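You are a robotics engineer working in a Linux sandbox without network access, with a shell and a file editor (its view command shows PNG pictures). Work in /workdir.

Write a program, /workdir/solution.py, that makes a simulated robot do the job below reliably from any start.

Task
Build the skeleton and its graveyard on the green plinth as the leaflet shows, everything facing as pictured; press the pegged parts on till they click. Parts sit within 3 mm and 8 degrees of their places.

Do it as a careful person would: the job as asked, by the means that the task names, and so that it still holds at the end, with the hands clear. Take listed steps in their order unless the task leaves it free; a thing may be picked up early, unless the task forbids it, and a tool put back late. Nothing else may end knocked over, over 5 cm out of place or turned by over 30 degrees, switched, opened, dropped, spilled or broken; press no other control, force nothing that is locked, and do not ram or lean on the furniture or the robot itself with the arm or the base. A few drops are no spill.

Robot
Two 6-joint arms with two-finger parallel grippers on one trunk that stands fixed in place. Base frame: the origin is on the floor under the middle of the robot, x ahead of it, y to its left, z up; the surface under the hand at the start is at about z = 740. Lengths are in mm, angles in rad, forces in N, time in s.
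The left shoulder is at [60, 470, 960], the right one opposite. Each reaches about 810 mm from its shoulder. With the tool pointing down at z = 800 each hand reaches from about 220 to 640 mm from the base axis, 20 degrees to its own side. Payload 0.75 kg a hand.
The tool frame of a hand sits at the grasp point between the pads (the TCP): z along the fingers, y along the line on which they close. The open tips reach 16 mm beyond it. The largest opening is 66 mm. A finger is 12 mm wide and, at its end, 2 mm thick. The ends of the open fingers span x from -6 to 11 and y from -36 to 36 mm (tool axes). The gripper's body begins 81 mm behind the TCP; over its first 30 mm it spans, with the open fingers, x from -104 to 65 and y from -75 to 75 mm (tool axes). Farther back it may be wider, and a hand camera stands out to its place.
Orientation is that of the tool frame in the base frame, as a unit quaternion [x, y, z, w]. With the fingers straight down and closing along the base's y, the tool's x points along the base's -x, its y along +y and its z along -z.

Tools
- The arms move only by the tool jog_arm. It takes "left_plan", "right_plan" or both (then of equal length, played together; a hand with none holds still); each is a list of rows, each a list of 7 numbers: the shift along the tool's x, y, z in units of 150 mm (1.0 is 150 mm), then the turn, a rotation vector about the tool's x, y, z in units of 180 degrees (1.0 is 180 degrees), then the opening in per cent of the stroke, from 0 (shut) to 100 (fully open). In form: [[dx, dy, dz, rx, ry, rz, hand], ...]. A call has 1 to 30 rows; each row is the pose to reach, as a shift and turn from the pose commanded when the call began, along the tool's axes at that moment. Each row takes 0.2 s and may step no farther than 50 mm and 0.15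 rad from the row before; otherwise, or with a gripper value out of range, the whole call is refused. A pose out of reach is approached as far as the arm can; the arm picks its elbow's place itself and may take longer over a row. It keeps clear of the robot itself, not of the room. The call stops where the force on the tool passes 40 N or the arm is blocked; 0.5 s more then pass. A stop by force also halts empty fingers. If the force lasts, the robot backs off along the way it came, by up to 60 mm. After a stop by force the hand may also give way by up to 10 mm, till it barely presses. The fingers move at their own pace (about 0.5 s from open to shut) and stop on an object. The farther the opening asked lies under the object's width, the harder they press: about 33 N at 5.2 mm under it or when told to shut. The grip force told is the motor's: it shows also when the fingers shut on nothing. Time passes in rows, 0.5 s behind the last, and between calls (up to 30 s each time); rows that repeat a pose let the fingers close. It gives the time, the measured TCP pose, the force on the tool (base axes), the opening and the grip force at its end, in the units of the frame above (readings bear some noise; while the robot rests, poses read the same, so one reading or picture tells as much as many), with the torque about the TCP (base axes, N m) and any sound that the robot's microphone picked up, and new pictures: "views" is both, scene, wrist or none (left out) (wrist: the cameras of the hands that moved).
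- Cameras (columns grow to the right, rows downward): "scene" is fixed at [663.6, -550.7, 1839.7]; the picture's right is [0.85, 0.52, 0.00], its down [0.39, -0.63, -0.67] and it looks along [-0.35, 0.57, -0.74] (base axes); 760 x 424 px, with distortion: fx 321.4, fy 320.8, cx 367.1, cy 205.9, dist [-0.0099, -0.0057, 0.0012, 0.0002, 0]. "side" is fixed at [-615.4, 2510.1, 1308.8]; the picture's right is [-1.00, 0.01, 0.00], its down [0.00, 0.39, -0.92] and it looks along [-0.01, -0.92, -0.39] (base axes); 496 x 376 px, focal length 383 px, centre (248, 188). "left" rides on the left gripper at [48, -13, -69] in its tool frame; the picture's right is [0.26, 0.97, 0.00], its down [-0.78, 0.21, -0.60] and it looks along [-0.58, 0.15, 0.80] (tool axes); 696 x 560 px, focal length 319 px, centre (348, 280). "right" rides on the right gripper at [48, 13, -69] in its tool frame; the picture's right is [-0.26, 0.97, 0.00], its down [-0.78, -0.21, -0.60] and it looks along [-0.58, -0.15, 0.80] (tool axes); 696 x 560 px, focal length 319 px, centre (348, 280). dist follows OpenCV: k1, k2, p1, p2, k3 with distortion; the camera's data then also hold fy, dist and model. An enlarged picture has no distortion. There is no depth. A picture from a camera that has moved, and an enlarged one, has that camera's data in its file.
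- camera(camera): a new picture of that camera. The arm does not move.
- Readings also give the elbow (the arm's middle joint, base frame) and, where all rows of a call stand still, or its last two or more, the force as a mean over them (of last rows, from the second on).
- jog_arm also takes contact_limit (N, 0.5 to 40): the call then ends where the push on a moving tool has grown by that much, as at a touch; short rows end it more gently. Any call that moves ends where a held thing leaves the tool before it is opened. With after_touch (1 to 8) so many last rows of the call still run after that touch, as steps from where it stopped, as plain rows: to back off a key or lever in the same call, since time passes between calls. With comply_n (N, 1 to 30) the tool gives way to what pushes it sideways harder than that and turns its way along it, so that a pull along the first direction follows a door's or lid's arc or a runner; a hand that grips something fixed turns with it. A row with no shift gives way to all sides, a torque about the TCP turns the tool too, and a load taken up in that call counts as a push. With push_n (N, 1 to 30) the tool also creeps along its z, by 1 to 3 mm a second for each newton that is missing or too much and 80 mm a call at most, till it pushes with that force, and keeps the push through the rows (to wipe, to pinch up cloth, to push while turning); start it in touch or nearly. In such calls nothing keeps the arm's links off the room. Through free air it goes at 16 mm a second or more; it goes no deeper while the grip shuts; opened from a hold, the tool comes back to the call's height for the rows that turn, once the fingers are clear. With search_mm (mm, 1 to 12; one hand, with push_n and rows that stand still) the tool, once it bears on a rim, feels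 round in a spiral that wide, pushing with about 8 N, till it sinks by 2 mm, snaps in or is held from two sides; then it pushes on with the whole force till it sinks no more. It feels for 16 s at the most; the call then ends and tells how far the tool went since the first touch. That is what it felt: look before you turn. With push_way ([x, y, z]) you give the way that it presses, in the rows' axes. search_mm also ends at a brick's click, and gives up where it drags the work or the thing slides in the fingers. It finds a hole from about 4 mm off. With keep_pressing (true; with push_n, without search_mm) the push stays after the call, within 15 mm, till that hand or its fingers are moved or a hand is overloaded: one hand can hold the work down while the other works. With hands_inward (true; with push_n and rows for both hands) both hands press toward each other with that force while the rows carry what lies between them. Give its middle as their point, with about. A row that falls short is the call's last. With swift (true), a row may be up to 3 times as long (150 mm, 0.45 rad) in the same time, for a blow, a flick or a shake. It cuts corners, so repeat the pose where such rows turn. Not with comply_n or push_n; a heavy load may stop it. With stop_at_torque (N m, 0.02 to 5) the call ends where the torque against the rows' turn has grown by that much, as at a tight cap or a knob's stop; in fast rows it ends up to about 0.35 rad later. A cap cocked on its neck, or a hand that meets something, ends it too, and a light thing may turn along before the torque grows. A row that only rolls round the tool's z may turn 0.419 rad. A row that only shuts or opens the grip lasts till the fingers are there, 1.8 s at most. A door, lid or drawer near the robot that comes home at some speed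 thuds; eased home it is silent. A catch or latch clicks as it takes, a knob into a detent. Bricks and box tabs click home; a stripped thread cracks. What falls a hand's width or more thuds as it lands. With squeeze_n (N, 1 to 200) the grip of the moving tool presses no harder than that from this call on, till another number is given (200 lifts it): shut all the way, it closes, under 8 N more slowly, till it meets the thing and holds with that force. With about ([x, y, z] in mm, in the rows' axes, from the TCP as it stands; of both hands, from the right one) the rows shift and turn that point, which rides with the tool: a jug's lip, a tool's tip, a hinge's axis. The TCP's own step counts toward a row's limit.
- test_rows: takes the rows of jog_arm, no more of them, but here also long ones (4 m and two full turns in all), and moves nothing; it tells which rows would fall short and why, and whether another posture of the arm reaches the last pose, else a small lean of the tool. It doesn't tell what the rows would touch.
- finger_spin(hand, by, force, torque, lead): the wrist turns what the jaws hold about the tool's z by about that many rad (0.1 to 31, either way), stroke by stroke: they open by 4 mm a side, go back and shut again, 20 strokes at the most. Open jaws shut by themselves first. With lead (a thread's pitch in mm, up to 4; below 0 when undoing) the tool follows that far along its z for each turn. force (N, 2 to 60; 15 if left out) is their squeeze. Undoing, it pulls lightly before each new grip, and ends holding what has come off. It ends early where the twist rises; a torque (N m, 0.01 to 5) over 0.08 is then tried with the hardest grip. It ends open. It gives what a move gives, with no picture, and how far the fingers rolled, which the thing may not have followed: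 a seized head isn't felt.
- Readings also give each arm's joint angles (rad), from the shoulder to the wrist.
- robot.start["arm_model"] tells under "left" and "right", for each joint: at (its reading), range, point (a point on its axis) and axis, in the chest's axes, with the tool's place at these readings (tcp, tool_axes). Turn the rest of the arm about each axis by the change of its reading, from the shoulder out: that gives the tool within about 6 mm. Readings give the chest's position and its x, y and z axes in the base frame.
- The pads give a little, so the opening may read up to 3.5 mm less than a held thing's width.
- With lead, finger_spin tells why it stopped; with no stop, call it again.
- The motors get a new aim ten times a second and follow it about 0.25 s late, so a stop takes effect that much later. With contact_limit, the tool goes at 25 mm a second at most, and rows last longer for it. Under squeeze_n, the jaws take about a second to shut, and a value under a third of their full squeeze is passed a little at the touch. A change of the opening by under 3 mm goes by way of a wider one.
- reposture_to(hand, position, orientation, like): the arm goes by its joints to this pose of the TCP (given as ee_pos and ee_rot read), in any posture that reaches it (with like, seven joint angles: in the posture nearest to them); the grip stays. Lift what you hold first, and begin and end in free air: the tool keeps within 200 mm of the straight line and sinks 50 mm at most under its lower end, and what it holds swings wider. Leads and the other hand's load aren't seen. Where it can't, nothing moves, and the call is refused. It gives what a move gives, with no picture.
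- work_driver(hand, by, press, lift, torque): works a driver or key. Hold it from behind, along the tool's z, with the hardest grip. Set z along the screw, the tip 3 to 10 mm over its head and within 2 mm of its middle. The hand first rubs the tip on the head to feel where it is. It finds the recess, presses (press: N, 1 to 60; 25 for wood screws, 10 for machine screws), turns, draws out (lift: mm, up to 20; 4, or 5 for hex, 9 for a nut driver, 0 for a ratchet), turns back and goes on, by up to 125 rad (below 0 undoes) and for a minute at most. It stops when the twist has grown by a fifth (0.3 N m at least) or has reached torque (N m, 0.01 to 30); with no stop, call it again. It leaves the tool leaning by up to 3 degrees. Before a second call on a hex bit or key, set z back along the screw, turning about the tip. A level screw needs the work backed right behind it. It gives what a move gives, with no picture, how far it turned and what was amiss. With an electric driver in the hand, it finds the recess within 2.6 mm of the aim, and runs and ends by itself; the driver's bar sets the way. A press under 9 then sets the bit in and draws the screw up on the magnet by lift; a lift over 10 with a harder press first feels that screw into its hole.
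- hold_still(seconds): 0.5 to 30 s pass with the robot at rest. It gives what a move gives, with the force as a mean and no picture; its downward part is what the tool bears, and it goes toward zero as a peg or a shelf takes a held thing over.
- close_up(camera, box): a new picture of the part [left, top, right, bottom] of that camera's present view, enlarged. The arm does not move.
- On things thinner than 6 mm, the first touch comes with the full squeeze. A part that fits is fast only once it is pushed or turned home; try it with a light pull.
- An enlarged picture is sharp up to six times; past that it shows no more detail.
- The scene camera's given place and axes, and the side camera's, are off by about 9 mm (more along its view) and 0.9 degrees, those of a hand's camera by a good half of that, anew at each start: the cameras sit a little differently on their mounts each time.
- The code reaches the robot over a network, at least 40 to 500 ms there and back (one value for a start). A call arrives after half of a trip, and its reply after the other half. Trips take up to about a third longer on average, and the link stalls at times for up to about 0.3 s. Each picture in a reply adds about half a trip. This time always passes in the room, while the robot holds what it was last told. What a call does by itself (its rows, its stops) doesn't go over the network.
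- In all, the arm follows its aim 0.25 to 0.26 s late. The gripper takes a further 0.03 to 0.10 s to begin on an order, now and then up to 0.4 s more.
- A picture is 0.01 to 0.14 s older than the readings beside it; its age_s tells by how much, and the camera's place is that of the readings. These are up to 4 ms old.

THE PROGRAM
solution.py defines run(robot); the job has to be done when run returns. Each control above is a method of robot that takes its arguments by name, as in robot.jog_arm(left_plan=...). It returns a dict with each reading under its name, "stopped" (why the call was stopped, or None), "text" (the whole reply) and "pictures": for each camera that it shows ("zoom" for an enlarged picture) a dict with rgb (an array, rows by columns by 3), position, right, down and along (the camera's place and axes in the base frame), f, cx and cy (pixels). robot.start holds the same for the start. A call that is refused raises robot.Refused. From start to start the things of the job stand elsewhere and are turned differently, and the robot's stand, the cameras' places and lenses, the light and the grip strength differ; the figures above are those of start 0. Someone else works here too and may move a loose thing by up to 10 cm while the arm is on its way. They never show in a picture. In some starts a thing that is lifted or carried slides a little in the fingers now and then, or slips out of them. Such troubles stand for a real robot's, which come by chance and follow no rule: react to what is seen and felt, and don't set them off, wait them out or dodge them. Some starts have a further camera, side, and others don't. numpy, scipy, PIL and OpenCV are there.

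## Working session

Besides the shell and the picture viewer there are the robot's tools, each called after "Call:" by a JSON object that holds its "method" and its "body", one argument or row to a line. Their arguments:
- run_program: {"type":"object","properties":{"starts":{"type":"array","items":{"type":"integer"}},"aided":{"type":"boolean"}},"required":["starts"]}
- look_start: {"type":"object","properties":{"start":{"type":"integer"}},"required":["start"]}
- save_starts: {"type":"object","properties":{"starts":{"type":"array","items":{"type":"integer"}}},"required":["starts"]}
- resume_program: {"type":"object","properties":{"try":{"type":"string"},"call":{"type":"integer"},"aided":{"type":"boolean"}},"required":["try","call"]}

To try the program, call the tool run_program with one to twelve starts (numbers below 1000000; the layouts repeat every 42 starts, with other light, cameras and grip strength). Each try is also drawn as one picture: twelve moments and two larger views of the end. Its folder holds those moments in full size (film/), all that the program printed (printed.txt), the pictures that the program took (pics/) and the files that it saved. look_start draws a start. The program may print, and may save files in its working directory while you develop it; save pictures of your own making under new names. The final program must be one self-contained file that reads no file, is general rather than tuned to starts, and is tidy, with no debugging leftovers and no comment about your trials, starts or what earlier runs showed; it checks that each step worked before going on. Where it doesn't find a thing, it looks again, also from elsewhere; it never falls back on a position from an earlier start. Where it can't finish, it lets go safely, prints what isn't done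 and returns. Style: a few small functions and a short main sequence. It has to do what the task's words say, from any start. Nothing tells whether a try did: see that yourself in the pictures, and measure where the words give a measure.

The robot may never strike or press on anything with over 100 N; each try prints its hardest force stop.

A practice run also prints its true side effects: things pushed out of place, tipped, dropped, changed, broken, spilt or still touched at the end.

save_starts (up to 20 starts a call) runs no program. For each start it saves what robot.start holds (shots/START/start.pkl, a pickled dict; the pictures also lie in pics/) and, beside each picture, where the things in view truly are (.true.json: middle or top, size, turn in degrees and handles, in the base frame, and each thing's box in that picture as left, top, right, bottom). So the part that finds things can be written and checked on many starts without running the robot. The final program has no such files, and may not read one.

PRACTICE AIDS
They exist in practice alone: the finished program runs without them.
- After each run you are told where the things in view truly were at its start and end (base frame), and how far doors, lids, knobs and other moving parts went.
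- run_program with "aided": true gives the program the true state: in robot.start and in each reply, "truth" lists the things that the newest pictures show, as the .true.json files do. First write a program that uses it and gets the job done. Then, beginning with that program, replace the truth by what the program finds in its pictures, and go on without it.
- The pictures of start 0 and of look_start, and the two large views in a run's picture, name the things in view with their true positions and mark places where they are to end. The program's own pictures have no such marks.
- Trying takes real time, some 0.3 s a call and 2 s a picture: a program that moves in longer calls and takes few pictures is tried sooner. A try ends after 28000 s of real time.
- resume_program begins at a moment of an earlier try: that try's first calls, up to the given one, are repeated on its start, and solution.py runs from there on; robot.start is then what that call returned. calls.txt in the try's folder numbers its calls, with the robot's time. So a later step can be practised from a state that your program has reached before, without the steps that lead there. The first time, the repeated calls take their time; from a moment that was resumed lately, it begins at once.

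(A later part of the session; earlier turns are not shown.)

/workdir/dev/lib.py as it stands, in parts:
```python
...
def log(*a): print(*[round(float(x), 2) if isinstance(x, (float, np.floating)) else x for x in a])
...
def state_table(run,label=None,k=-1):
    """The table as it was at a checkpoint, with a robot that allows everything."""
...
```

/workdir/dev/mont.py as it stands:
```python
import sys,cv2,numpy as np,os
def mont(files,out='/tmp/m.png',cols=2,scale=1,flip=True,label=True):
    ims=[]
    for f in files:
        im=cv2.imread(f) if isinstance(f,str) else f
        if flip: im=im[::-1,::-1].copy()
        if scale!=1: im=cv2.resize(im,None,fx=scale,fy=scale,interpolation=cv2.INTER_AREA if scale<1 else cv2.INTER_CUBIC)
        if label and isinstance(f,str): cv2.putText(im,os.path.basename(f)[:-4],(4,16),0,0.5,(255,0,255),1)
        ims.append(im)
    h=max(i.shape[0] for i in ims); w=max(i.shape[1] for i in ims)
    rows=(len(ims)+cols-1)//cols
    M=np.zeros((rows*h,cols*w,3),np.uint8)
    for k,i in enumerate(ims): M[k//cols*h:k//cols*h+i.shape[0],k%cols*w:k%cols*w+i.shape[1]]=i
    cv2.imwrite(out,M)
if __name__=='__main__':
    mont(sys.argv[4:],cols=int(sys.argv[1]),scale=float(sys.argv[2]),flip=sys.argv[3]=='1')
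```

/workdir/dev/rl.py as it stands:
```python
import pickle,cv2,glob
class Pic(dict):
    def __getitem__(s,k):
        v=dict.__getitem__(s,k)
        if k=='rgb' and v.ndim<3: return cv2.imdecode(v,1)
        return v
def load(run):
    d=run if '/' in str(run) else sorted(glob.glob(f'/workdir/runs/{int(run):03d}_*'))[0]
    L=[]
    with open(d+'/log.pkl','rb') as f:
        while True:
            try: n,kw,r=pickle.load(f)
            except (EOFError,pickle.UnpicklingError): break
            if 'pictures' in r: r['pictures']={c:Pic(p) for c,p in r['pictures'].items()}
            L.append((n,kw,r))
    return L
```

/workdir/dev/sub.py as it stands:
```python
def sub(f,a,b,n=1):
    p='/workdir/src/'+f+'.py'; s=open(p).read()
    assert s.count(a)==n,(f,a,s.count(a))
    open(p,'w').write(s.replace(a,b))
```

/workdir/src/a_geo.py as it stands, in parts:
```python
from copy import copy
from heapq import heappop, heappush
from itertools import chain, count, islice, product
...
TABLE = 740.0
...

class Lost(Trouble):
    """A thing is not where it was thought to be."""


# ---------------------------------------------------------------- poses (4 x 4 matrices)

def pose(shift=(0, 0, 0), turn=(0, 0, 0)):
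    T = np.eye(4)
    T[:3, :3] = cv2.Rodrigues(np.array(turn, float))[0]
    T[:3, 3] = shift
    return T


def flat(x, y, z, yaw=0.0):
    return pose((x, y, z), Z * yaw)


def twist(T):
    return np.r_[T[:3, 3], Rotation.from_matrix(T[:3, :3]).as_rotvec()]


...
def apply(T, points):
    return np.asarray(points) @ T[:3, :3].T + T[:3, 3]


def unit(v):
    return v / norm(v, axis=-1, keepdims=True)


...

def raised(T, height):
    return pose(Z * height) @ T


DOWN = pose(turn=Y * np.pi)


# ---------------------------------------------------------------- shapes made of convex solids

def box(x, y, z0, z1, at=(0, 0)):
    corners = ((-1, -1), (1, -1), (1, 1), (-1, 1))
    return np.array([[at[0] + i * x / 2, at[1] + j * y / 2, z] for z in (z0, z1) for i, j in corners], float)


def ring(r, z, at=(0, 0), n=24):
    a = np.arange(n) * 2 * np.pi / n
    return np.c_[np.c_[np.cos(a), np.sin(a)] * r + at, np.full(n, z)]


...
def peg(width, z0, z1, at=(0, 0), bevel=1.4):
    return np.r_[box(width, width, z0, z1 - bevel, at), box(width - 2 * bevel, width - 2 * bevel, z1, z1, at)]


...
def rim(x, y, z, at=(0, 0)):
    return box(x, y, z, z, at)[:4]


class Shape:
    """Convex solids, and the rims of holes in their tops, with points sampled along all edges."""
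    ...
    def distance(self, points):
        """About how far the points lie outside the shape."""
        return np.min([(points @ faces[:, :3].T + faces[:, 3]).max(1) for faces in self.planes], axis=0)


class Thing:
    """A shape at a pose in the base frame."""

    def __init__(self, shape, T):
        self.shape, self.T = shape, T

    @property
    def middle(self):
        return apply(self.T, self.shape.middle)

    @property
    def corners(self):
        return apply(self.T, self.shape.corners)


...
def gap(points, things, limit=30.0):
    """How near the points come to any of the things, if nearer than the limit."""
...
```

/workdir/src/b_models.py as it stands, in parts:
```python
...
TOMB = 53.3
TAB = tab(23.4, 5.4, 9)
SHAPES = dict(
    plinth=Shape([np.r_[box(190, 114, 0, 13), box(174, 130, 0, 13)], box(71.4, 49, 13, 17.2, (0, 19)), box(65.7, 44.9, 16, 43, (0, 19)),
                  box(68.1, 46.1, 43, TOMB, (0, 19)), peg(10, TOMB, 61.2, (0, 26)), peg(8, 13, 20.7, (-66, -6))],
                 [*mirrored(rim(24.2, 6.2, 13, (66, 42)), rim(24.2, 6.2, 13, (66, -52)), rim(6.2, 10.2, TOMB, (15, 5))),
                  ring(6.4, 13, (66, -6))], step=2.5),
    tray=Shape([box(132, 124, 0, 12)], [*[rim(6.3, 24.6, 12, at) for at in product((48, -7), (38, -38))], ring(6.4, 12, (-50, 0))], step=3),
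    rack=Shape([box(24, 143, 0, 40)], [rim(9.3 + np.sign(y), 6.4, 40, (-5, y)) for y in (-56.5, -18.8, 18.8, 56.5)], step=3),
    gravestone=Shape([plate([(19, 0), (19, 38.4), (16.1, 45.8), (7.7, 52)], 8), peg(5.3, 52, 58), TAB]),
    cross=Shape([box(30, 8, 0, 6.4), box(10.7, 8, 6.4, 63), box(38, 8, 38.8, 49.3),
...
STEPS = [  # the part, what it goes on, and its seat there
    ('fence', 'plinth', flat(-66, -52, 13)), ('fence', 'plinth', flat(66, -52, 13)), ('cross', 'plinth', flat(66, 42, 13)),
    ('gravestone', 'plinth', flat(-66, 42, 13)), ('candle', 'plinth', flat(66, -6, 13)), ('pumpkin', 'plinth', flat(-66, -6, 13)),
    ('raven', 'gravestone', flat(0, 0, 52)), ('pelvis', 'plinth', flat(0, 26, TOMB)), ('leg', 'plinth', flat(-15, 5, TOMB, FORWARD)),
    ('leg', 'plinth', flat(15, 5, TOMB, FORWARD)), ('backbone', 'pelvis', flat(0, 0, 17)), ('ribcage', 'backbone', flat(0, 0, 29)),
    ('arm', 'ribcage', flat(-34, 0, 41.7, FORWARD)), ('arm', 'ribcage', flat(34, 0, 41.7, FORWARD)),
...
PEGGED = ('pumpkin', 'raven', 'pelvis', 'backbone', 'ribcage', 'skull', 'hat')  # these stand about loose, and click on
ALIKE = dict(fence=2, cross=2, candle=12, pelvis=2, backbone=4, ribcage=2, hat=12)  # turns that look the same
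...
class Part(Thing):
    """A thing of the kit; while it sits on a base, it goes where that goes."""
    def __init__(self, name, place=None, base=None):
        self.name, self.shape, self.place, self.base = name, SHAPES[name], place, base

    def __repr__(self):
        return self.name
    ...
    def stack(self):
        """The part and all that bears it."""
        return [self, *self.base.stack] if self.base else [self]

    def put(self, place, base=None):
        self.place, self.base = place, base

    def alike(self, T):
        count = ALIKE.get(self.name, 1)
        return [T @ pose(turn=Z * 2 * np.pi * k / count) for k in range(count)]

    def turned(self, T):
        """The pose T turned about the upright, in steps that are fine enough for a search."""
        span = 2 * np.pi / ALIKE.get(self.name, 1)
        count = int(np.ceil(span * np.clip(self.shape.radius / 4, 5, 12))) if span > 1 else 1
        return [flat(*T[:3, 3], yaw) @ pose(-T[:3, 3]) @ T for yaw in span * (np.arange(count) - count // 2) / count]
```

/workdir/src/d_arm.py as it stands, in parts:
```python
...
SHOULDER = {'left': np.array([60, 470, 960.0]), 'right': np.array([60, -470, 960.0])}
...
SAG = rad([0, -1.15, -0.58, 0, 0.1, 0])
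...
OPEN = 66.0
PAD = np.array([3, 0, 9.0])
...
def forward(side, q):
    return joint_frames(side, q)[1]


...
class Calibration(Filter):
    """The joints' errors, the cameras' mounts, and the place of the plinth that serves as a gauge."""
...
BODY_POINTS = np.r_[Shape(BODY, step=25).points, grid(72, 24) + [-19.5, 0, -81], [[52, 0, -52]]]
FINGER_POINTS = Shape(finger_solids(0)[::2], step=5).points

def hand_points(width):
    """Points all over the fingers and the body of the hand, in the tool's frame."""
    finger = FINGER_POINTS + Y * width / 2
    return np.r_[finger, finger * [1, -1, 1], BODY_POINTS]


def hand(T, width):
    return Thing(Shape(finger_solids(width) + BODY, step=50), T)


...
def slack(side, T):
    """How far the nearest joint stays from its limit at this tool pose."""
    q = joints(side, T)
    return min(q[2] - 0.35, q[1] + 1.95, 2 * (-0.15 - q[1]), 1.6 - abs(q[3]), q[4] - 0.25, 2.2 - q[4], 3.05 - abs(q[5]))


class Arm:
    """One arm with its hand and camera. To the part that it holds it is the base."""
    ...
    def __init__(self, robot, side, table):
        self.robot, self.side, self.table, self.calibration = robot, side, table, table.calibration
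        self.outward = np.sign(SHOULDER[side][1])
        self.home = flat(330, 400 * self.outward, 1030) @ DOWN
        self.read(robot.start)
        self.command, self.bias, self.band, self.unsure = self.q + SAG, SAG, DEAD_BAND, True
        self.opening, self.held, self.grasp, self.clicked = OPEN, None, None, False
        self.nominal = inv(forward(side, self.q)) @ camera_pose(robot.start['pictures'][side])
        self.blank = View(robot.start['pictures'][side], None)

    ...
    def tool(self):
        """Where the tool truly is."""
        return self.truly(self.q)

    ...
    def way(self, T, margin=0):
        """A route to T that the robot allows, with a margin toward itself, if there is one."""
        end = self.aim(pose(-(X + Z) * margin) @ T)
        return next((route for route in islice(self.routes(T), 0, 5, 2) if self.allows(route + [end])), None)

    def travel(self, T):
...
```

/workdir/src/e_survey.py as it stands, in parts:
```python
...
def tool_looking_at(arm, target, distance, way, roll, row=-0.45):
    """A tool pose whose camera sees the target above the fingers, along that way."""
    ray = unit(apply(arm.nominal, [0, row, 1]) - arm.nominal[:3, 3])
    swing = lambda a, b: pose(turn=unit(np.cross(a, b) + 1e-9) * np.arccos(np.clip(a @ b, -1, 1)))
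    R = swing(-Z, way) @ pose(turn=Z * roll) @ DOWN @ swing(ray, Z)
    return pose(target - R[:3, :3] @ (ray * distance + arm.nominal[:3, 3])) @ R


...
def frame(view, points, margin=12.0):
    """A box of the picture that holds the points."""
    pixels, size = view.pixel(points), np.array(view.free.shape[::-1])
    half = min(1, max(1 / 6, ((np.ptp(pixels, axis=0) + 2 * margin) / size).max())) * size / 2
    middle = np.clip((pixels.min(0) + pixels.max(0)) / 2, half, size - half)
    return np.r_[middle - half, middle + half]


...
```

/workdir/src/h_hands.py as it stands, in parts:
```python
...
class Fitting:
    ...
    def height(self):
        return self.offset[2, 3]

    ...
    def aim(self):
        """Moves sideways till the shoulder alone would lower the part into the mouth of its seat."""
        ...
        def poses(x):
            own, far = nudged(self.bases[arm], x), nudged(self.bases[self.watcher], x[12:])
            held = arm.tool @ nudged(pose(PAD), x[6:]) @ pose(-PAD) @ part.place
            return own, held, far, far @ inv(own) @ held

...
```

View /tmp/m.png

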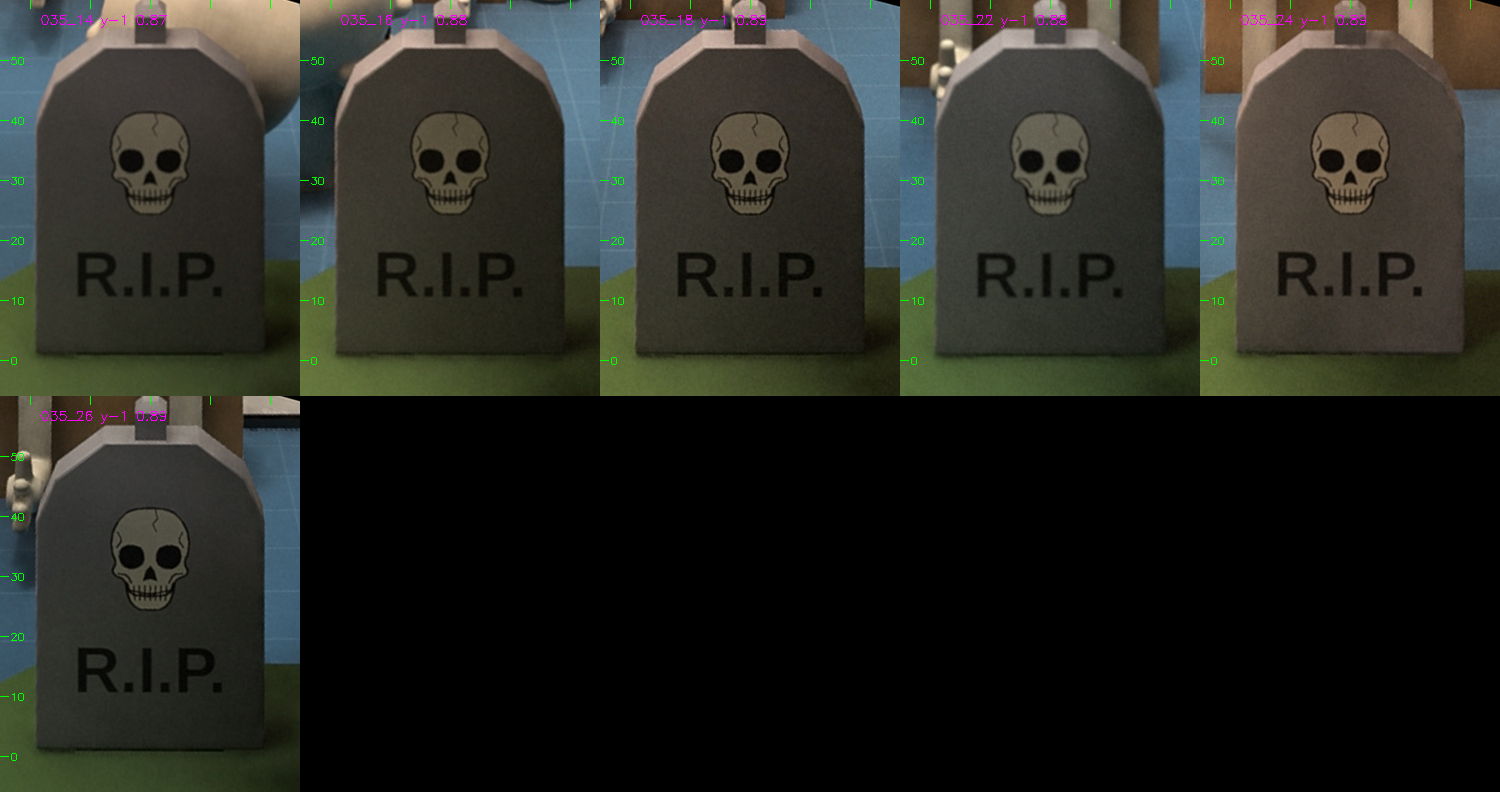

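```bash
cd /workdir/dev; cat > t42.py <<'E'
from lib import *
# things whose true place changed, with the time, outside of grips
for d in sorted(glob.glob('/workdir/runs/03[345]_*')):
    last={}; out=[]; held=False; touched=set()
    with open(d+'/log.pkl','rb') as f:
        while True:
            try: n,kw,r=pickle.load(f)
            except Exception: break
            if not r.get('truth'): continue
            T=r['truth']['things'] if isinstance(r['truth'],dict) else r['truth']
            hands=[np.array(r[s+'_ee_pos']) for s in('left','right') if s+'_ee_pos' in r]
            for t in T:
                if t['name'] in('picket fence','leg bone','arm bone'): continue
                c=np.array(t['centre'])
                if t['name'] in last and t['name'] not in touched and norm(c-last[t['name']][0])>4:
                    out.append(f"{t['name'].split()[-1]} {norm(c-last[t['name']][0]):.0f}mm t={last[t['name']][1]}..{r.get('clock')}")
                last[t['name']]=c,r.get('clock')
            for k,(c,_) in last.items():
                if any(norm(h-c)<60 for h in hands): touched.add(k)
            if 'graveyard plinth' in last and any(norm(h-last['graveyard plinth'][0])<130 for h in hands): touched.add('graveyard plinth')
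    print(d.split('/')[-1],out[:6])
E
python t42.py; python -c "import scipy;print(scipy.__version__)"
```

```text
033_start0 []
033_start1 []
033_start2 []
033_start3 []
033_start4 []
034_start10 []
034_start11 []
034_start12 []
034_start13 []
034_start14 []
034_start5 ['leg 42mm t=None..None', 'leg 42mm t=None..None', 'leg 42mm t=None..None', 'leg 42mm t=None..None', 'leg 42mm t=None..None', 'leg 42mm t=None..None']
034_start6 []
034_start7 []
034_start8 []
034_start9 []
035_start14 []
035_start15 []
035_start16 []
035_start17 ['leg 42mm t=330.8..None', 'leg 42mm t=None..403.6', 'leg 42mm t=407.5..None', 'leg 42mm t=None..522.7', 'wall 45mm t=None..None', 'wall 90mm t=None..787.4']
035_start18 []
035_start19 []
035_start20 []
035_start21 []
035_start22 []
035_start24 ['wall 45mm t=None..674.6', 'wall 90mm t=None..845.8', 'wall 90mm t=None..926.9', 'wall 90mm t=None..955.1', 'leg 126mm t=None..None', 'leg 126mm t=None..1270.7']
035_start26 []
035_start9 []
1.16.1
```

```bash
cd /workdir/dev; python - <<'E'
from sub import sub
# ---- geometry
sub('a_geo','''class Lost(Trouble):
    """A thing is not where it was thought to be."""
''','''class Lost(Trouble):
    """A thing is not where it was thought to be."""


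class Missing(Exception):
    """A thing is nowhere to be seen."""
''')
sub('a_geo','''def raised(T, height):
    return pose(Z * height) @ T
''','''def raised(T, height):
    return pose(Z * height) @ T


def upright(T):
    return T[2, 2] > 0.99


def swing(a, b):
    """The shortest turn from the direction a to the direction b."""
    return pose(turn=unit(np.cross(a, b) + X * 1e-9) * np.arccos(np.clip(a @ b, -1, 1)))
''')
sub('e_survey','''    swing = lambda a, b: pose(turn=unit(np.cross(a, b) + 1e-9) * np.arccos(np.clip(a @ b, -1, 1)))
''','')
sub('a_geo','''        return np.min([(points @ faces[:, :3].T + faces[:, 3]).max(1) for faces in self.planes], axis=0)
''','''        return np.min([(points @ faces[:, :3].T + faces[:, 3]).max(1) for faces in self.planes], axis=0)

    def undersides(self):
        """The directions that can point down while the shape is at rest, the steadiest first."""
        centre = np.average([V.mean(0) for V in self.solids], 0, [ConvexHull(V).volume for V in self.solids])
        faces = ConvexHull(self.corners).equations
        ways, heights = faces[:, :3], -faces[:, :3] @ centre - faces[:, 3]
        steady = ((centre + ways * heights[:, None]) @ ways.T + faces[:, 3]).max(1) < 0.15
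        return ways[steady][np.argsort(heights[steady])]

    def laid(self, T, place):
        """The shape turned as at T, with its middle over the place and its lowest point at that height."""
        return pose(place - np.r_[apply(T, self.middle)[:2], apply(T, self.corners)[:, 2].min()]) @ T
''')
# ---- models
sub('b_models',"peg(5.3, 52, 58), TAB]),","peg(5.3, 52, 58), TAB],\n                     [apply(pose((0, -4, 33), X * np.pi / 2), ring(r, 0, (x, 0))) for r, x in (((6.4, 8.4), 0), (2, -3), (2, 3))]),")
sub('b_models','''        self.name, self.shape, self.place, self.base = name, SHAPES[name], place, base
''','''        self.name, self.shape, self.place, self.base = name, SHAPES[name], place, base
        self.seats = [(place, base)] if base else []  # where it has been or is to go, and may have slipped into
''')
sub('b_models','''        span = 2 * np.pi / ALIKE.get(self.name, 1)
        count = int(np.ceil(span * np.clip(self.shape.radius / 4, 5, 12))) if span > 1 else 1
        return [flat(*T[:3, 3], yaw) @ pose(-T[:3, 3]) @ T for yaw in span * (np.arange(count) - count // 2) / count]''',
'''        span = 2 * np.pi / (ALIKE.get(self.name, 1) if upright(T) else 1)
        count = int(np.ceil(span * np.clip(self.shape.radius / 4, 5, 12))) if span > 1 else 1
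        pivot = T[:3, 3] if upright(T) else apply(T, self.shape.middle)
        return [flat(*pivot, yaw) @ pose(-pivot) @ T for yaw in span * (np.arange(count) - count // 2) / count]

    def rests(self):
        """The attitudes in which the part may end after a fall."""
        downs = []
        for down in self.shape.undersides():
            if all(T[:3, :3] @ down @ other < 0.96 for other in downs for T in self.alike(np.eye(4))):
                downs.append(down)
        return [swing(down, -Z) for down in downs]''')
E
cat > t43.py <<'E'
from lib import *
for n in SHAPES:
    if n in('plinth','tray','rack'): continue
    p=Part(n); R=p.rests(); print(n,len(R),[tuple(np.round(-T[2,:3],1).tolist()) for T in R])
E
python t43.py
```

```text
gravestone 10 [(-0.0, -1.0, -0.0), (-0.0, 1.0, -0.0), (-1.0, -0.0, -0.0), (1.0, -0.0, -0.0), (0.9, -0.0, 0.4), (-0.9, -0.0, 0.4), (-0.6, -0.0, 0.8), (0.6, -0.0, 0.8), (-0.0, -0.0, 1.0), (-0.0, -0.0, -1.0)]
cross 5 [(-0.0, 1.0, -0.0), (-1.0, -0.0, -0.1), (-0.7, -0.0, 0.7), (-0.0, -0.0, 1.0), (-0.0, -0.0, -1.0)]
fence 5 [(-0.0, -1.0, -0.0), (-0.0, -0.0, 1.0), (-0.0, -0.0, -1.0), (1.0, -0.0, -0.0), (-0.6, -0.0, -0.8)]
candle 2 [(-0.8, 0.6, 0.0), (-0.0, -0.0, -1.0)]
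hat 3 [(-0.0, -0.0, -1.0), (-0.0, -0.0, 1.0), (0.1, -1.0, 0.2)]
leg 7 [(-0.0, 1.0, -0.0), (-0.0, -1.0, -0.0), (0.9, -0.0, 0.4), (-0.1, 0.1, 1.0), (-0.6, -0.0, -0.8), (-1.0, -0.0, -0.0), (-0.9, -0.0, 0.4)]
arm 5 [(-0.0, 1.0, -0.0), (-0.0, -1.0, -0.0), (-0.8, -0.0, -0.6), (0.3, -0.1, -1.0), (-0.7, 0.0, 0.7)]
backbone 9 [(0.7, 0.7, -0.0), (-0.0, -1.0, 0.0), (0.2, -1.0, 0.0), (0.5, 0.9, -0.0), (-0.0, -0.0, -1.0), (-0.2, 0.2, -1.0), (-0.2, -0.5, -0.8), (0.5, 0.3, -0.8), (-0.0, -0.0, 1.0)]
pelvis 5 [(-0.0, 1.0, -0.0), (-0.0, -0.0, -1.0), (0.0, 0.8, 0.6), (0.6, 0.5, -0.6), (-0.6, 0.5, -0.6)]
ribcage 5 [(-0.1, 1.0, -0.0), (-0.1, -0.6, 0.8), (-0.2, -0.0, 1.0), (-0.7, -0.0, -0.7), (-0.0, -0.0, -1.0)]
skull 20 [(1.0, -0.0, -0.1), (-1.0, -0.0, -0.1), (-1.0, 0.2, -0.2), (1.0, 0.2, -0.2), (0.3, -0.9, 0.1), (-0.3, -0.9, 0.1), (-0.0, -1.0, 0.0), (-0.6, -0.6, 0.4), (0.6, -0.7, 0.4), (-0.2, 0.9, -0.4), (0.1, 0.9, -0.4), (0.0, -0.7, 0.7), (0.2, 0.6, 0.8), (-0.2, 0.6, 0.8), (-0.1, 0.9, 0.5), (-0.0, -0.0, 1.0), (-0.0, -0.0, -1.0), (0.3, -0.2, -1.0), (-0.3, -0.2, -1.0), (0.1, -0.6, -0.8)]
raven 11 [(0.1, 1.0, 0.0), (0.1, -1.0, 0.0), (0.3, -0.9, 0.2), (0.4, 0.9, 0.2), (-0.3, -1.0, -0.0), (-0.3, 1.0, -0.0), (0.5, -0.8, 0.4), (0.7, 0.1, 0.7), (-0.9, 0.1, -0.4), (-0.0, -0.0, -1.0), (0.6, 0.1, -0.8)]
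pumpkin 44 [(-0.0, -0.0, -1.0), (-0.6, -0.3, 0.8), (0.6, -0.2, 0.8), (-0.6, 0.2, 0.8), (0.6, 0.3, 0.8), (-0.3, 0.6, 0.8), (0.2, 0.6, 0.8), (-0.0, -0.6, 0.8), (-0.8, -0.3, 0.5), (0.8, -0.3, 0.5), (-0.8, 0.3, 0.5), (0.8, 0.3, 0.5), (0.9, -0.4, -0.4), (-0.9, -0.4, -0.4), (-0.3, 0.8, 0.5), (0.3, 0.8, 0.5), (-0.9, -0.4, 0.2), (0.9, -0.4, 0.2), (0.9, 0.4, -0.4), (-0.9, 0.4, -0.4), (0.4, 0.9, -0.4), (-0.4, 0.9, -0.4), (-0.9, 0.4, 0.2), (0.9, 0.4, 0.2), (-0.4, 0.9, 0.2), (0.4, 0.9, 0.2), (0.9, -0.0, 0.4), (-0.9, 0.0, 0.4), (0.9, -0.1, -0.3), (0.0, -1.0, -0.1), (-0.9, 0.1, -0.3), (0.8, -0.6, 0.0), (0.7, 0.6, 0.4), (-0.6, 0.7, 0.4), (0.0, 0.9, 0.4), (0.7, 0.6, -0.3), (-0.6, 0.7, -0.3), (0.1, 0.9, -0.3), (1.0, -0.0, -0.1), (-1.0, -0.0, -0.1), (0.7, 0.7, -0.1), (-0.7, 0.7, -0.1), (0.0, 1.0, -0.1), (-0.0, -0.0, 1.0)]
```

```bash
cd /workdir/dev; cat > ../src/f_plan.py <<'E'


# ---------------------------------------------------------------- choosing arm, grasp and place

ACROSS, ALONG, ROUND = (0, 180), (90, 270), range(0, 360, 15)


def pinch(point, ways, width, cost=0, slope=0):
    """Poses of the pads round a point of a part, for each way to close (0: along y), with the width there and a cost."""
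    return [(pose(point, Y * rad(slope)) @ pose(turn=Z * rad(way)) @ DOWN, width, cost) for way in ways]


GRIPS = dict(
    plinth=pinch((0, 19, 40), ACROSS, 46),
    fence=pinch((0, 0, 24), ACROSS, 6),
    cross=pinch((0, 0, 45), ACROSS, 8),
    gravestone=pinch((0, 0, 38), ACROSS, 8),
    candle=pinch((0, 0, 24), ROUND, 12),
    pumpkin=pinch((0, 0, 14), ROUND[::3], 33),
    raven=pinch((-1, 0, 17), ACROSS, 15),
    pelvis=pinch((0, 0, 13), ACROSS, 18) + pinch((0, 0, 17), ALONG, 52, 2),
    leg=pinch((1, 0, 10.3), ACROSS, 8),
    arm=pinch((1, 0, 10.3), ACROSS, 8),
    backbone=pinch((0, 0, 22), ROUND, 20),
    ribcage=pinch((0, 0, 29), ACROSS, 33) + pinch((0, 0, 52), ACROSS + ALONG, 8, 4),
    skull=pinch((0, 0, 39), ALONG, 39) + pinch((0, 0, 39), ACROSS, 49, 1),
    hat=pinch((0, 0, 18), ROUND, 26))
SPARE_GRIPS = dict(  # for parts that have fallen over or stand in a tight place
    fence=pinch((0, 0, 2.5), ALONG, 48, 3) + pinch((0, 0, -5.5), ALONG, 23.4, 2) + pinch((0, 0, 2.5), ACROSS, 6, 2),
    cross=pinch((0, 0, 19), ALONG, 10.7, 2) + pinch((0, 0, 19), ACROSS, 8, 2),
    gravestone=pinch((0, 0, 12), ALONG, 38, 2) + pinch((0, 0, 12), ACROSS, 8, 2),
    candle=pinch((0, 0, 0), ROUND, 12, 2),
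    pumpkin=pinch((0, 0, 10), ROUND[1::3], 33, 3) + pinch((0, 0, 10), ROUND[2::3], 33, 3),
    raven=pinch((-6.9, 0, 28.9), (0, 25, 50, 130, 155, 180, 205, 230, 310, 335), 11, 4) + pinch((0, 0, 3), ROUND, 16, 3),
    pelvis=pinch((0, 0, 7), ACROSS, 18, 2),
    leg=pinch((38.6, 0, -15), ACROSS + ALONG, 7.3, 2, -7) + pinch((21, 0, 7.6), ACROSS + ALONG, 8, 2, 84),
    arm=pinch((15, 0, -16), ACROSS + ALONG, 7, 2, -6) + pinch((31, 0, -25), ACROSS + ALONG, 6.3, 2, 72),
    backbone=pinch((0, 0, 7.5), ROUND, 20, 2),
    ribcage=pinch((0, 0, 20), ALONG, 45.6, 2) + pinch((0, 0, 5), ROUND, 19, 3),
    skull=pinch((0, 0, 40), (30, 150, 210, 330), 47, 3) + pinch((0, 0, 40), (60, 120, 240, 300), 42, 3),
    hat=pinch((0, 0, 1.2), ROUND, 37.6, 3))
TOPS = dict(plinth=(13, TOMB), tray=(12,), rack=(40,))  # the heights at which the large things can bear a fallen part
DECK = Thing(Shape([box(400, 1400, -100, 100)], step=500), flat(-32, 0, TABLE))
NEIGHBOURS = Shape([box(600, 600, 0, 85)], step=500)  # room kept for what stands beside the mat
LEAFLETS = Shape([np.r_[rim(500, width, -100, (195 + back, 0)), rim(225, width, 400, (332 + back, 0))]  # and for what leans behind it
                  for width, back in ((640, 8), (2000, 46))], step=500)

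Grasp = namedtuple('Grasp', 'T width opening cost')  # T is the tool's pose in the part's frame
Hold = namedtuple('Hold', 'cost arm grasp T')  # an arm that can hold a part at the pose T


def tilted(grips, tilts):
    return [Grasp(P @ pose(turn=Y * tilt) @ pose(-PAD), width, min(OPEN, width + 13), cost)
            for P, width, cost in grips for tilt in rad(tilts)]


def seat_grasps(part):
    """The grasps with which the part can be put in its seat."""
    return tilted(GRIPS[part.name], range(-45, 46, 5))


def table_grasps(part):
    """The grasps from whichever side of the part is up, no deeper than what it rests on lets the fingers go."""
    floor, found = part.corners[:, 2].min(), []
    for grip in GRIPS[part.name] + SPARE_GRIPS.get(part.name, []):
        shut = hand(np.eye(4), grip[1] + 3)
        for grasp in tilted([grip], range(0, 360, 5)):
            T = part.T @ grasp.T
            lift = max(0, floor + 1.5 - apply(T, finger_points(grasp.opening))[:, 2].min()) if T[2, 2] < -0.65 else np.inf
            if lift < 8:
                T = inv(part.T) @ pose(lift * (Z - T[2, 1] * T[:3, 1]) / (1 - T[2, 1] ** 2)) @ T
                if gap(apply(inv(T), part.shape.some), [shut], 2) > 0:
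                    found.append(grasp._replace(T=T, cost=grasp.cost + lift / 2))
    return found


def strain(arm, T):
    """A cost that grows as the hand leans, and toward the limits of the arm's reach."""
    left = slack(arm.side, T) if T[2, 2] < -0.45 else 0
    return np.inf if left < 0.07 else 12 * max(0, 0.3 - left) + 3.6 * np.arccos(min(1, -T[2, 2]))


def room(points, things):
    """How far the points stay from the things and the table."""
    return min(points[:, 2].min() - TABLE, gap(points, things, 12))


class Table:
    """The things on the table, and the two arms that work there."""

    def __init__(self, robot):
        self.calibration, self.mat, self.leaflets, self.neighbours = Calibration(), None, [], []
        self.arms, self.things = [Arm(robot, side, self) for side in SHOULDER], []
        self.lost, self.ferried, self.tried = [], [], []

    def lay_out(self, mat):
        low, high = self.mat = mat
        self.leaflets = [Thing(LEAFLETS, flat(high[0], (low[1] + high[1]) / 2, TABLE))]
        self.neighbours = [Thing(NEIGHBOURS, flat(low[0] + 300, y, TABLE)) for y in (low[1] - 355, high[1] + 360)]

    def named(self, name):
        return [thing for thing in self.things if thing.name == name]

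    def others(self, *parts):
        return [thing for thing in self.things if thing not in parts]

    def borne_by(self, part):
        """The part and all that sits on it."""
        return [thing for thing in self.things if part in thing.stack]

    def floor(self, points, part):
        """The height of what the part would lie on under each of the points."""
        heights = np.full(len(points), TABLE)
        for thing in self.others(part):
            for top in TOPS.get(thing.name, ()):
                under = points * [1, 1, 0] + Z * (TABLE + top - 3)
                heights[thing.shape.distance(apply(inv(thing.T), under)) < -2.5] = TABLE + top
        return heights

    def crowding(self, arm, T, opening, things):
        """A cost that grows as the hand, on its way to T, comes near to anything."""
        body = apply(T, BODY_POINTS)
        fingers = np.concatenate([apply(T @ pose(-Z * back), finger_points(opening)) for back in (0, 20, 45)])
        least = min(room(fingers, things), room(body, things) - 5,
                    gap(apply(forward(arm.side, arm.aim(T) + SAG), hand_points(opening)) + Z * 22, [DECK]) - 12)
        risk = (5 - gap(body, self.neighbours + self.leaflets, 5)) / 3 + (5 - gap(fingers, self.leaflets, 5)) / 6
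        return np.inf if least < 1 else max(0, 7 - least) ** 2 / 8 + risk

    def plan(self, part, grasps, goals, limit=np.inf):
        """The cheapest arm, grasp and goal for taking the part to one of the goals (pose, cost); None if there is none."""
        self.park(*self.arms)
        things, queue, numbers, refused = self.others(*self.borne_by(part)), [], count(), 0
        for arm, grasp in product(self.arms, grasps):
            heappush(queue, (grasp.cost + strain(arm, part.T @ grasp.T), next(numbers), 0, arm, grasp, None))
        while queue and queue[0][0] < limit and refused < 25:
            cost, _, stage, arm, grasp, goal = heappop(queue)
            if stage == 0:
                cost += self.crowding(arm, part.T @ grasp.T, grasp.opening, things)
                later = [(cost + more + strain(arm, T @ grasp.T), T) for T, more in goals if cost + more < limit]
            elif stage == 1:
                later = [(cost + self.crowding(arm, goal @ grasp.T, min(OPEN, grasp.width + 8), things), goal)]
            elif arm.way(part.T @ grasp.T, margin=5) and arm.way(goal @ grasp.T, margin=5):
                log('  plan', part.name, arm.side, 'cost', cost, 'lean', *[np.degrees(np.arccos(min(1, -(T @ grasp.T)[2, 2]))) for T in (part.T, goal)], 'w', grasp.width, 'from', part.T[:2, 3], 'goal', twist(goal) * D)
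                return arm, grasp, goal
            else:
                later, refused = [], refused + 1
            for cost, goal in later:
                heappush(queue, (cost, next(numbers), stage + 1, arm, grasp, goal))

    def holds(self, part, grasps, poses):
        """All ways to hold the part at one of the poses."""
        for arm, grasp, T in product(self.arms, grasps, poses):
            cost = grasp.cost + strain(arm, T @ grasp.T)
            cost += self.crowding(arm, T @ grasp.T, grasp.opening, self.others(part)) if cost < np.inf else 0
            if cost < np.inf:
                yield Hold(cost, arm, grasp, T)

    def meeting(self, part, giver, taker):
        """A pose of the part in the air at which both holds are easy, each hand on its own side; None if there is none."""
        a, b = giver.grasp.T[:3, 2], taker.grasp.T[:3, 2]
        side, up, level = unit(b - a) * giver.arm.outward, -unit(a + b), np.eye(4)
        level[:3, :3] = np.cross(side, up), side, up
        ranked, things = [], [*self.others(part), *self.leaflets, *self.neighbours, DECK]
        for x, y, z, yaw, pitch in product((350, 440), (0, 160, -160), (150, 210, 290), rad([0, 30, -30]), rad([0, -25, -50])):
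            T = flat(x, y, TABLE + z, yaw) @ pose(turn=Y * pitch) @ level @ pose(-part.shape.middle)
            tools = [(giver.arm, T @ giver.grasp.T), (taker.arm, T @ taker.grasp.T), (taker.arm, T @ taker.grasp.T @ pose(-Z * 65))]
            ranked.append((min(0.4, *[slack(arm.side, tool) for arm, tool in tools]) - z / 2000, T, tools))
        for merit, T, tools in sorted(ranked, key=lambda item: -item[0])[:40]:
            points = np.concatenate([apply(tool, hand_points(OPEN)) for _, tool in tools])
            if merit > 0.02 and room(points - Z * 25, things) > 11 and gap(points, things) > 25:
                return T

    def plan_handover(self, part, goals):
        """A hold that picks the part up, one of the other hand that takes it to a goal, and where the hands meet; or None."""
        pairs = product(self.holds(part, table_grasps(part), [part.T]), self.holds(part, seat_grasps(part), goals[:2]))
        pairs = [(a, b, a.grasp.T[:3, 2] @ b.grasp.T[:3, 2]) for a, b in pairs if a.arm is not b.arm]
        pairs = sorted((pair for pair in pairs if -0.8 < pair[2] < -0.15), key=lambda pair: pair[0].cost + pair[1].cost + 8 * pair[2])
        for giver, taker, _ in pairs[:300]:
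            coming = np.concatenate([apply(taker.grasp.T @ pose(-Z * back), hand_points(taker.grasp.opening)) for back in (0, 20, 45)])
            T = self.meeting(part, giver, taker) if gap(coming, [hand(giver.grasp.T, giver.grasp.opening)]) > 4 else None
            if T is not None and all(hold.arm.way(P @ hold.grasp.T, margin=5) for hold in (giver, taker) for P in (hold.T, T)):
                log('  handover', part.name, giver.arm.side, giver.cost, taker.cost, 'w', giver.grasp.width, 'angle', np.degrees(np.arccos(_)), 'at', apply(T, part.shape.middle))
                return giver, taker, T

    def spots(self, part, attitude, reserved=()):
        """Goals in that attitude on free places of the mat, with a cost for being cramped, hard to reach or far away."""
        (low, high), laid = self.mat, part.shape.laid(attitude, Z * TABLE)
        radius = norm(apply(laid, part.shape.corners)[:, :2], axis=1).max()
        places = np.mgrid[low[0] + radius:high[0] - radius:12, low[1] + radius:high[1] - radius:12].reshape(2, -1).T
        free = np.min([thing.shape.distance(apply(inv(thing.T), np.c_[places, np.full(len(places), TABLE + z)]))
                       for thing in [*self.others(part), *reserved] for z in (8, 30)], axis=0) - radius
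        reach = cdist(places, [shoulder[:2] for shoulder in SHOULDER.values()]).min(1)
        cost = ((40 - free).clip(0) + (reach - 560).clip(0) + (275 - places[:, 0]).clip(0)) / 8
        cost, goals = np.where(free < 10, np.inf, cost + norm(places - part.T[:2, 3], axis=1) / 100), []
        while len(goals) < 100 and cost.min() < np.inf:
            best = places[cost.argmin()]
            goals += [(flat(*best, 0, yaw) @ laid, cost.min()) for yaw in rad(np.arange(0, 360, 45))]
            cost[norm(places - best, axis=1) < 40] = np.inf
        return goals

    def free_goal(self, arm):
        """The best free place for what the arm holds, in the attitude in which it was picked up."""
        def cost(spot):
            T = spot[0] @ inv(arm.held.place)
            return spot[1] + strain(arm, T) + self.crowding(arm, T, arm.grasp.opening, self.others(arm.held))
        return min([(arm.origin, 5), *self.spots(arm.held, arm.origin)], key=cost)[0]

    def park(self, *arms):
        """Takes the hands aside, first one that has a free way."""
        away = [arm for arm in arms if norm(arm.tool[:3, 3] - arm.home[:3, 3]) > 50]
        for arm in sorted(away, key=lambda arm: len(away) > 1 and not arm.way(arm.home)):
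            arm.travel(arm.home)
E
python - <<'E'
from sub import sub
sub('a_geo','from copy import copy\n','from collections import namedtuple\nfrom copy import copy\nfrom functools import cached_property\n')
sub('a_geo','    def undersides(self):','    @cached_property\n    def undersides(self):')
sub('b_models','self.shape.undersides():','self.shape.undersides:')
sub('d_arm','''def hand_points(width):
    """Points all over the fingers and the body of the hand, in the tool's frame."""
    finger = FINGER_POINTS + Y * width / 2
    return np.r_[finger, finger * [1, -1, 1], BODY_POINTS]
''','''def finger_points(width):
    finger = FINGER_POINTS + Y * width / 2
    return np.r_[finger, finger * [1, -1, 1]]


def hand_points(width):
    """Points all over the fingers and the body of the hand, in the tool's frame."""
    return np.r_[finger_points(width), BODY_POINTS]
''')
sub('d_arm',"self.opening, self.held, self.grasp, self.clicked = OPEN, None, None, False","self.opening, self.clicked = OPEN, False\n        self.held = self.grasp = self.origin = self.goal = None")
E
cat > t44.py <<'E'
from lib import *
import lib,time
lib.log=lambda *a:0
# coverage of stand-up and handover for fallen parts
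rng=np.random.default_rng(0)
names=sys.argv[1].split(',')
for name in names:
    k=[i for i,s in enumerate(STEPS) if s[0]==name][0]
    t=state_table('035_16',k=k); part=next(p for p in t.named(name) if p.stack[-1].name!='plinth'); base=t.named(STEPS[k][1])[0]
    spots=[g[0][:3,3] for g in t.spots(part,np.eye(4))[::8]]
    place=np.array([400,-190,TABLE]) if len(sys.argv)<3 else np.r_[eval(sys.argv[2]),TABLE]
    t.things=[x for x in t.things if x is part or x.name not in PEGGED or x.base or norm(x.T[:2,3]-place[:2])>120]
    for R in part.rests()[:int(sys.argv[3]) if len(sys.argv)>3 else 4]:
        row=[]; t0=time.time(); down=-R[2,:3]
        if upright(R): continue
        R=pose(turn=-Z*np.arctan2(R[1,2],R[0,2]))@R
        for yaw in range(0,360,90):
            part.put(part.shape.laid(pose(turn=Z*rad(yaw))@R,place))
            s=t.plan(part,table_grasps(part),t.spots(part,np.eye(4))) if name in PEGGED else None
            h=t.plan_handover(part,part.alike(base.T@STEPS[k][2]))
            row.append(f"{yaw}:"+('S' if s else '-')+(f'H{h[0].arm.side[0]}{h[0].cost:.0f}+{h[1].cost:.0f}w{h[0].grasp.width:.0f}' if h else '-'))
        print(name,down.round(1),*row,round(time.time()-t0),flush=True)
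E
(timeout 550 python t44.py fence,cross,gravestone,candle "450,-170" 2 > /tmp/a.txt 2>&1 &  timeout 550 python t44.py leg,arm,skull "330,200" 2 > /tmp/b.txt 2>&1; wait); cat /tmp/a.txt /tmp/b.txt
```

```text
fence [-0. -1. -0.] 0:-Hr12+0w23 90:-Hr11+0w23 180:-Hr10+0w23 270:-Hr11+0w23 2
fence [-0. -0.  1.] 0:-Hr3+1w6 90:-Hr3+1w6 180:-Hr3+1w6 270:-Hr3+1w6 3
cross [-0.  1. -0.] 0:-Hr10+1w11 90:-Hr10+1w11 180:-Hr10+1w11 270:-Hr11+1w11 1
cross [-1.  -0.  -0.1] 0:-Hr3+2w8 90:-Hr3+2w8 180:-Hr4+2w8 270:-Hr4+2w8 4
gravestone [-0. -1. -0.] 0:-Hr10+0w38 90:-Hr11+0w38 180:-Hr10+0w38 270:-Hr11+0w38 1
gravestone [-0.  1. -0.] 0:-Hr10+0w38 90:-Hr11+0w38 180:-Hr10+0w38 270:-Hr11+0w38 1
candle [-0.8  0.6  0. ] 0:-- 90:-- 180:-- 270:-- 16
leg [-0.  1. -0.] 0:-Hl9+2w7 90:-Hl10+2w7 180:-Hl11+2w7 270:-Hl14+2w7 2
leg [-0. -1. -0.] 0:-Hl12+2w7 90:-Hl11+2w7 180:-Hl9+2w7 270:-Hl13+2w7 2
arm [-0.  1. -0.] 0:-Hl10+2w7 90:-Hl11+2w7 180:-Hl10+2w7 270:-Hl13+2w7 2
arm [-0. -1. -0.] 0:-Hl10+3w6 90:-Hl11+2w7 180:-Hl10+2w7 270:-Hl13+2w7 2
skull [ 1.  -0.  -0.1] 0:SHl2+0w49 90:SHl4+0w49 180:SHl2+0w49 270:SHl8+0w49 6
skull [-1.  -0.  -0.1] 0:SHl4+0w49 90:SHl4+0w49 180:SHl2+0w49 270:SHl6+0w49 5
```

```bash
cd /workdir/dev; python - <<'E'
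from sub import sub
sub('f_plan','''        pairs = product(self.holds(part, table_grasps(part), [part.T]), self.holds(part, seat_grasps(part), goals[:2]))
        pairs = [(a, b, a.grasp.T[:3, 2] @ b.grasp.T[:3, 2]) for a, b in pairs if a.arm is not b.arm]
        pairs = sorted((pair for pair in pairs if -0.8 < pair[2] < -0.15), key=lambda pair: pair[0].cost + pair[1].cost + 8 * pair[2])
        for giver, taker, _ in pairs[:300]:
''','''        takers, pairs = list(self.holds(part, seat_grasps(part), goals[:2])), []
        for giver in self.holds(part, table_grasps(part), [part.T]):
            facing = [(giver.grasp.T[:3, 2] @ taker.grasp.T[:3, 2], taker) for taker in takers if taker.arm is not giver.arm]
            pairs += sorted([(giver.cost + taker.cost + 8 * cosine, giver, taker) for cosine, taker in facing if -0.8 < cosine < -0.15],
                            key=first)[:10]
        for _, giver, taker in sorted(pairs, key=first):
''')
sub('f_plan',"'angle', np.degrees(np.arccos(_))","'angle', np.degrees(np.arccos(giver.grasp.T[:3, 2] @ taker.grasp.T[:3, 2]))")
sub('a_geo','''X, Y, Z = np.eye(3)
''','''X, Y, Z = np.eye(3)
first = itemgetter(0)
''')
sub('a_geo','product\n\nimport cv2','product\nfrom operator import itemgetter\n\nimport cv2')
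E
grep -n "first" ../src/*.py | grep -v '"""' | cut -c1-150
(timeout 550 python t44.py candle,pumpkin,raven,hat "450,-170" 5 > /tmp/a.txt 2>&1 &  timeout 550 python t44.py pelvis,backbone,ribcage "330,200" 4 > /tmp/b.txt 2>&1; wait); cat /tmp/a.txt /tmp/b.txt
```

```text
../src/a_geo.py:18:first = itemgetter(0)
../src/a_geo.py:162:        first = 0
../src/a_geo.py:167:            for f, (ends, beside) in enumerate(zip(hull.simplices + first, hull.neighbors)):
../src/a_geo.py:170:            first += len(V)
../src/a_geo.py:173:            edges += [[first + i, first + (i + 1) % len(loop), -1, *out, *out] for i in range(len(loop))]
../src/a_geo.py:174:            first += len(loop)
../src/d_arm.py:81:        self.first = {'left': 0, 'right': 20}
../src/d_arm.py:85:        e = (self.x if x is None else x)[self.first[side]:]
../src/d_arm.py:91:        e = (self.x if x is None else x)[self.first[side] + 14:]
../src/f_plan.py:179:                            key=first)[:10]
../src/f_plan.py:180:        for _, giver, taker in sorted(pairs, key=first):
candle [-0.8  0.6  0. ] 0:-Hr9+1w12 90:-Hr11+1w12 180:-Hr10+1w12 270:-Hr11+1w12 16
pumpkin [-0.6 -0.3  0.8] 0:-Hr9+2w33 90:-Hr10+2w33 180:-Hr9+2w33 270:-Hr10+2w33 12
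pumpkin [ 0.6 -0.2  0.8] 0:-Hr4+2w33 90:-Hr4+2w33 180:-Hr4+2w33 270:-Hr4+2w33 9
pumpkin [-0.6  0.2  0.8] 0:-Hr3+2w33 90:-Hr3+2w33 180:-Hr3+2w33 270:-Hr3+2w33 8
pumpkin [0.6 0.3 0.8] 0:-Hr9+2w33 90:-Hr10+2w33 180:-Hr9+2w33 270:-Hr10+2w33 14
raven [0.1 1.  0. ] 0:-Hr12+0w16 90:-Hr12+0w16 180:-Hr13+0w16 270:-Hr13+0w16 5
raven [ 0.1 -1.   0. ] 0:-Hr13+1w16 90:-Hr11+0w16 180:-Hr12+1w16 270:-Hr11+0w16 5
raven [ 0.3 -0.9  0.2] 0:-Hr9+0w16 90:-Hr10+0w16 180:-Hr9+0w16 270:-Hr11+0w16 5
raven [0.4 0.9 0.2] 0:-Hr11+0w16 90:-Hr10+0w16 180:-Hr8+0w16 270:-Hr8+0w16 6
raven [-0.3 -1.  -0. ] 0:-Hr8+0w16 90:-Hr8+0w16 180:-Hr8+0w16 270:-Hr8+0w16 4
hat [-0. -0.  1.] 0:-Hr5+1w38 90:-Hr5+1w38 180:-Hr5+1w38 270:-Hr5+1w38 21
hat [ 0.1 -1.   0.2] 0:-Hr4+2w38 90:-Hr4+1w38 180:-Hr4+1w38 270:-Hr4+1w38 20
pelvis [-0.  1. -0.] 0:-Hl8+0w52 90:-Hl8+0w52 180:-Hl7+0w52 270:-Hl11+0w52 6
pelvis [0.  0.8 0.6] 0:-Hl7+0w52 90:-Hl8+0w52 180:-Hl7+0w52 270:-Hl7+0w52 4
pelvis [ 0.6  0.5 -0.6] 0:S- 90:S- 180:S- 270:S- 6
backbone [ 0.7  0.7 -0. ] 0:S- 90:-- 180:-- 270:-- 54
backbone [-0. -1.  0.] 0:S- 90:S- 180:-- 270:-- 54
backbone [ 0.2 -1.   0. ] 0:S- 90:-- 180:-- 270:-- 48
backbone [ 0.5  0.9 -0. ] 0:S- 90:-- 180:-- 270:-- 50
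ribcage [-0.1  1.  -0. ] 0:SHl6+0w19 90:SHl5+0w46 180:SHl3+0w46 270:-Hl2+7w46 6
ribcage [-0.1 -0.6  0.8] 0:-Hl2+0w46 90:-Hl2+0w46 180:-Hl2+0w46 270:-Hl2+0w46 9
ribcage [-0.2 -0.   1. ] 0:-Hl3+1w19 90:-Hl5+0w46 180:-Hl3+1w19 270:-Hl3+1w19 11
ribcage [-0.7 -0.  -0.7] 0:SHl7+3w8 90:SHl7+3w8 180:SHl6+3w8 270:SHl5+3w8 8
```

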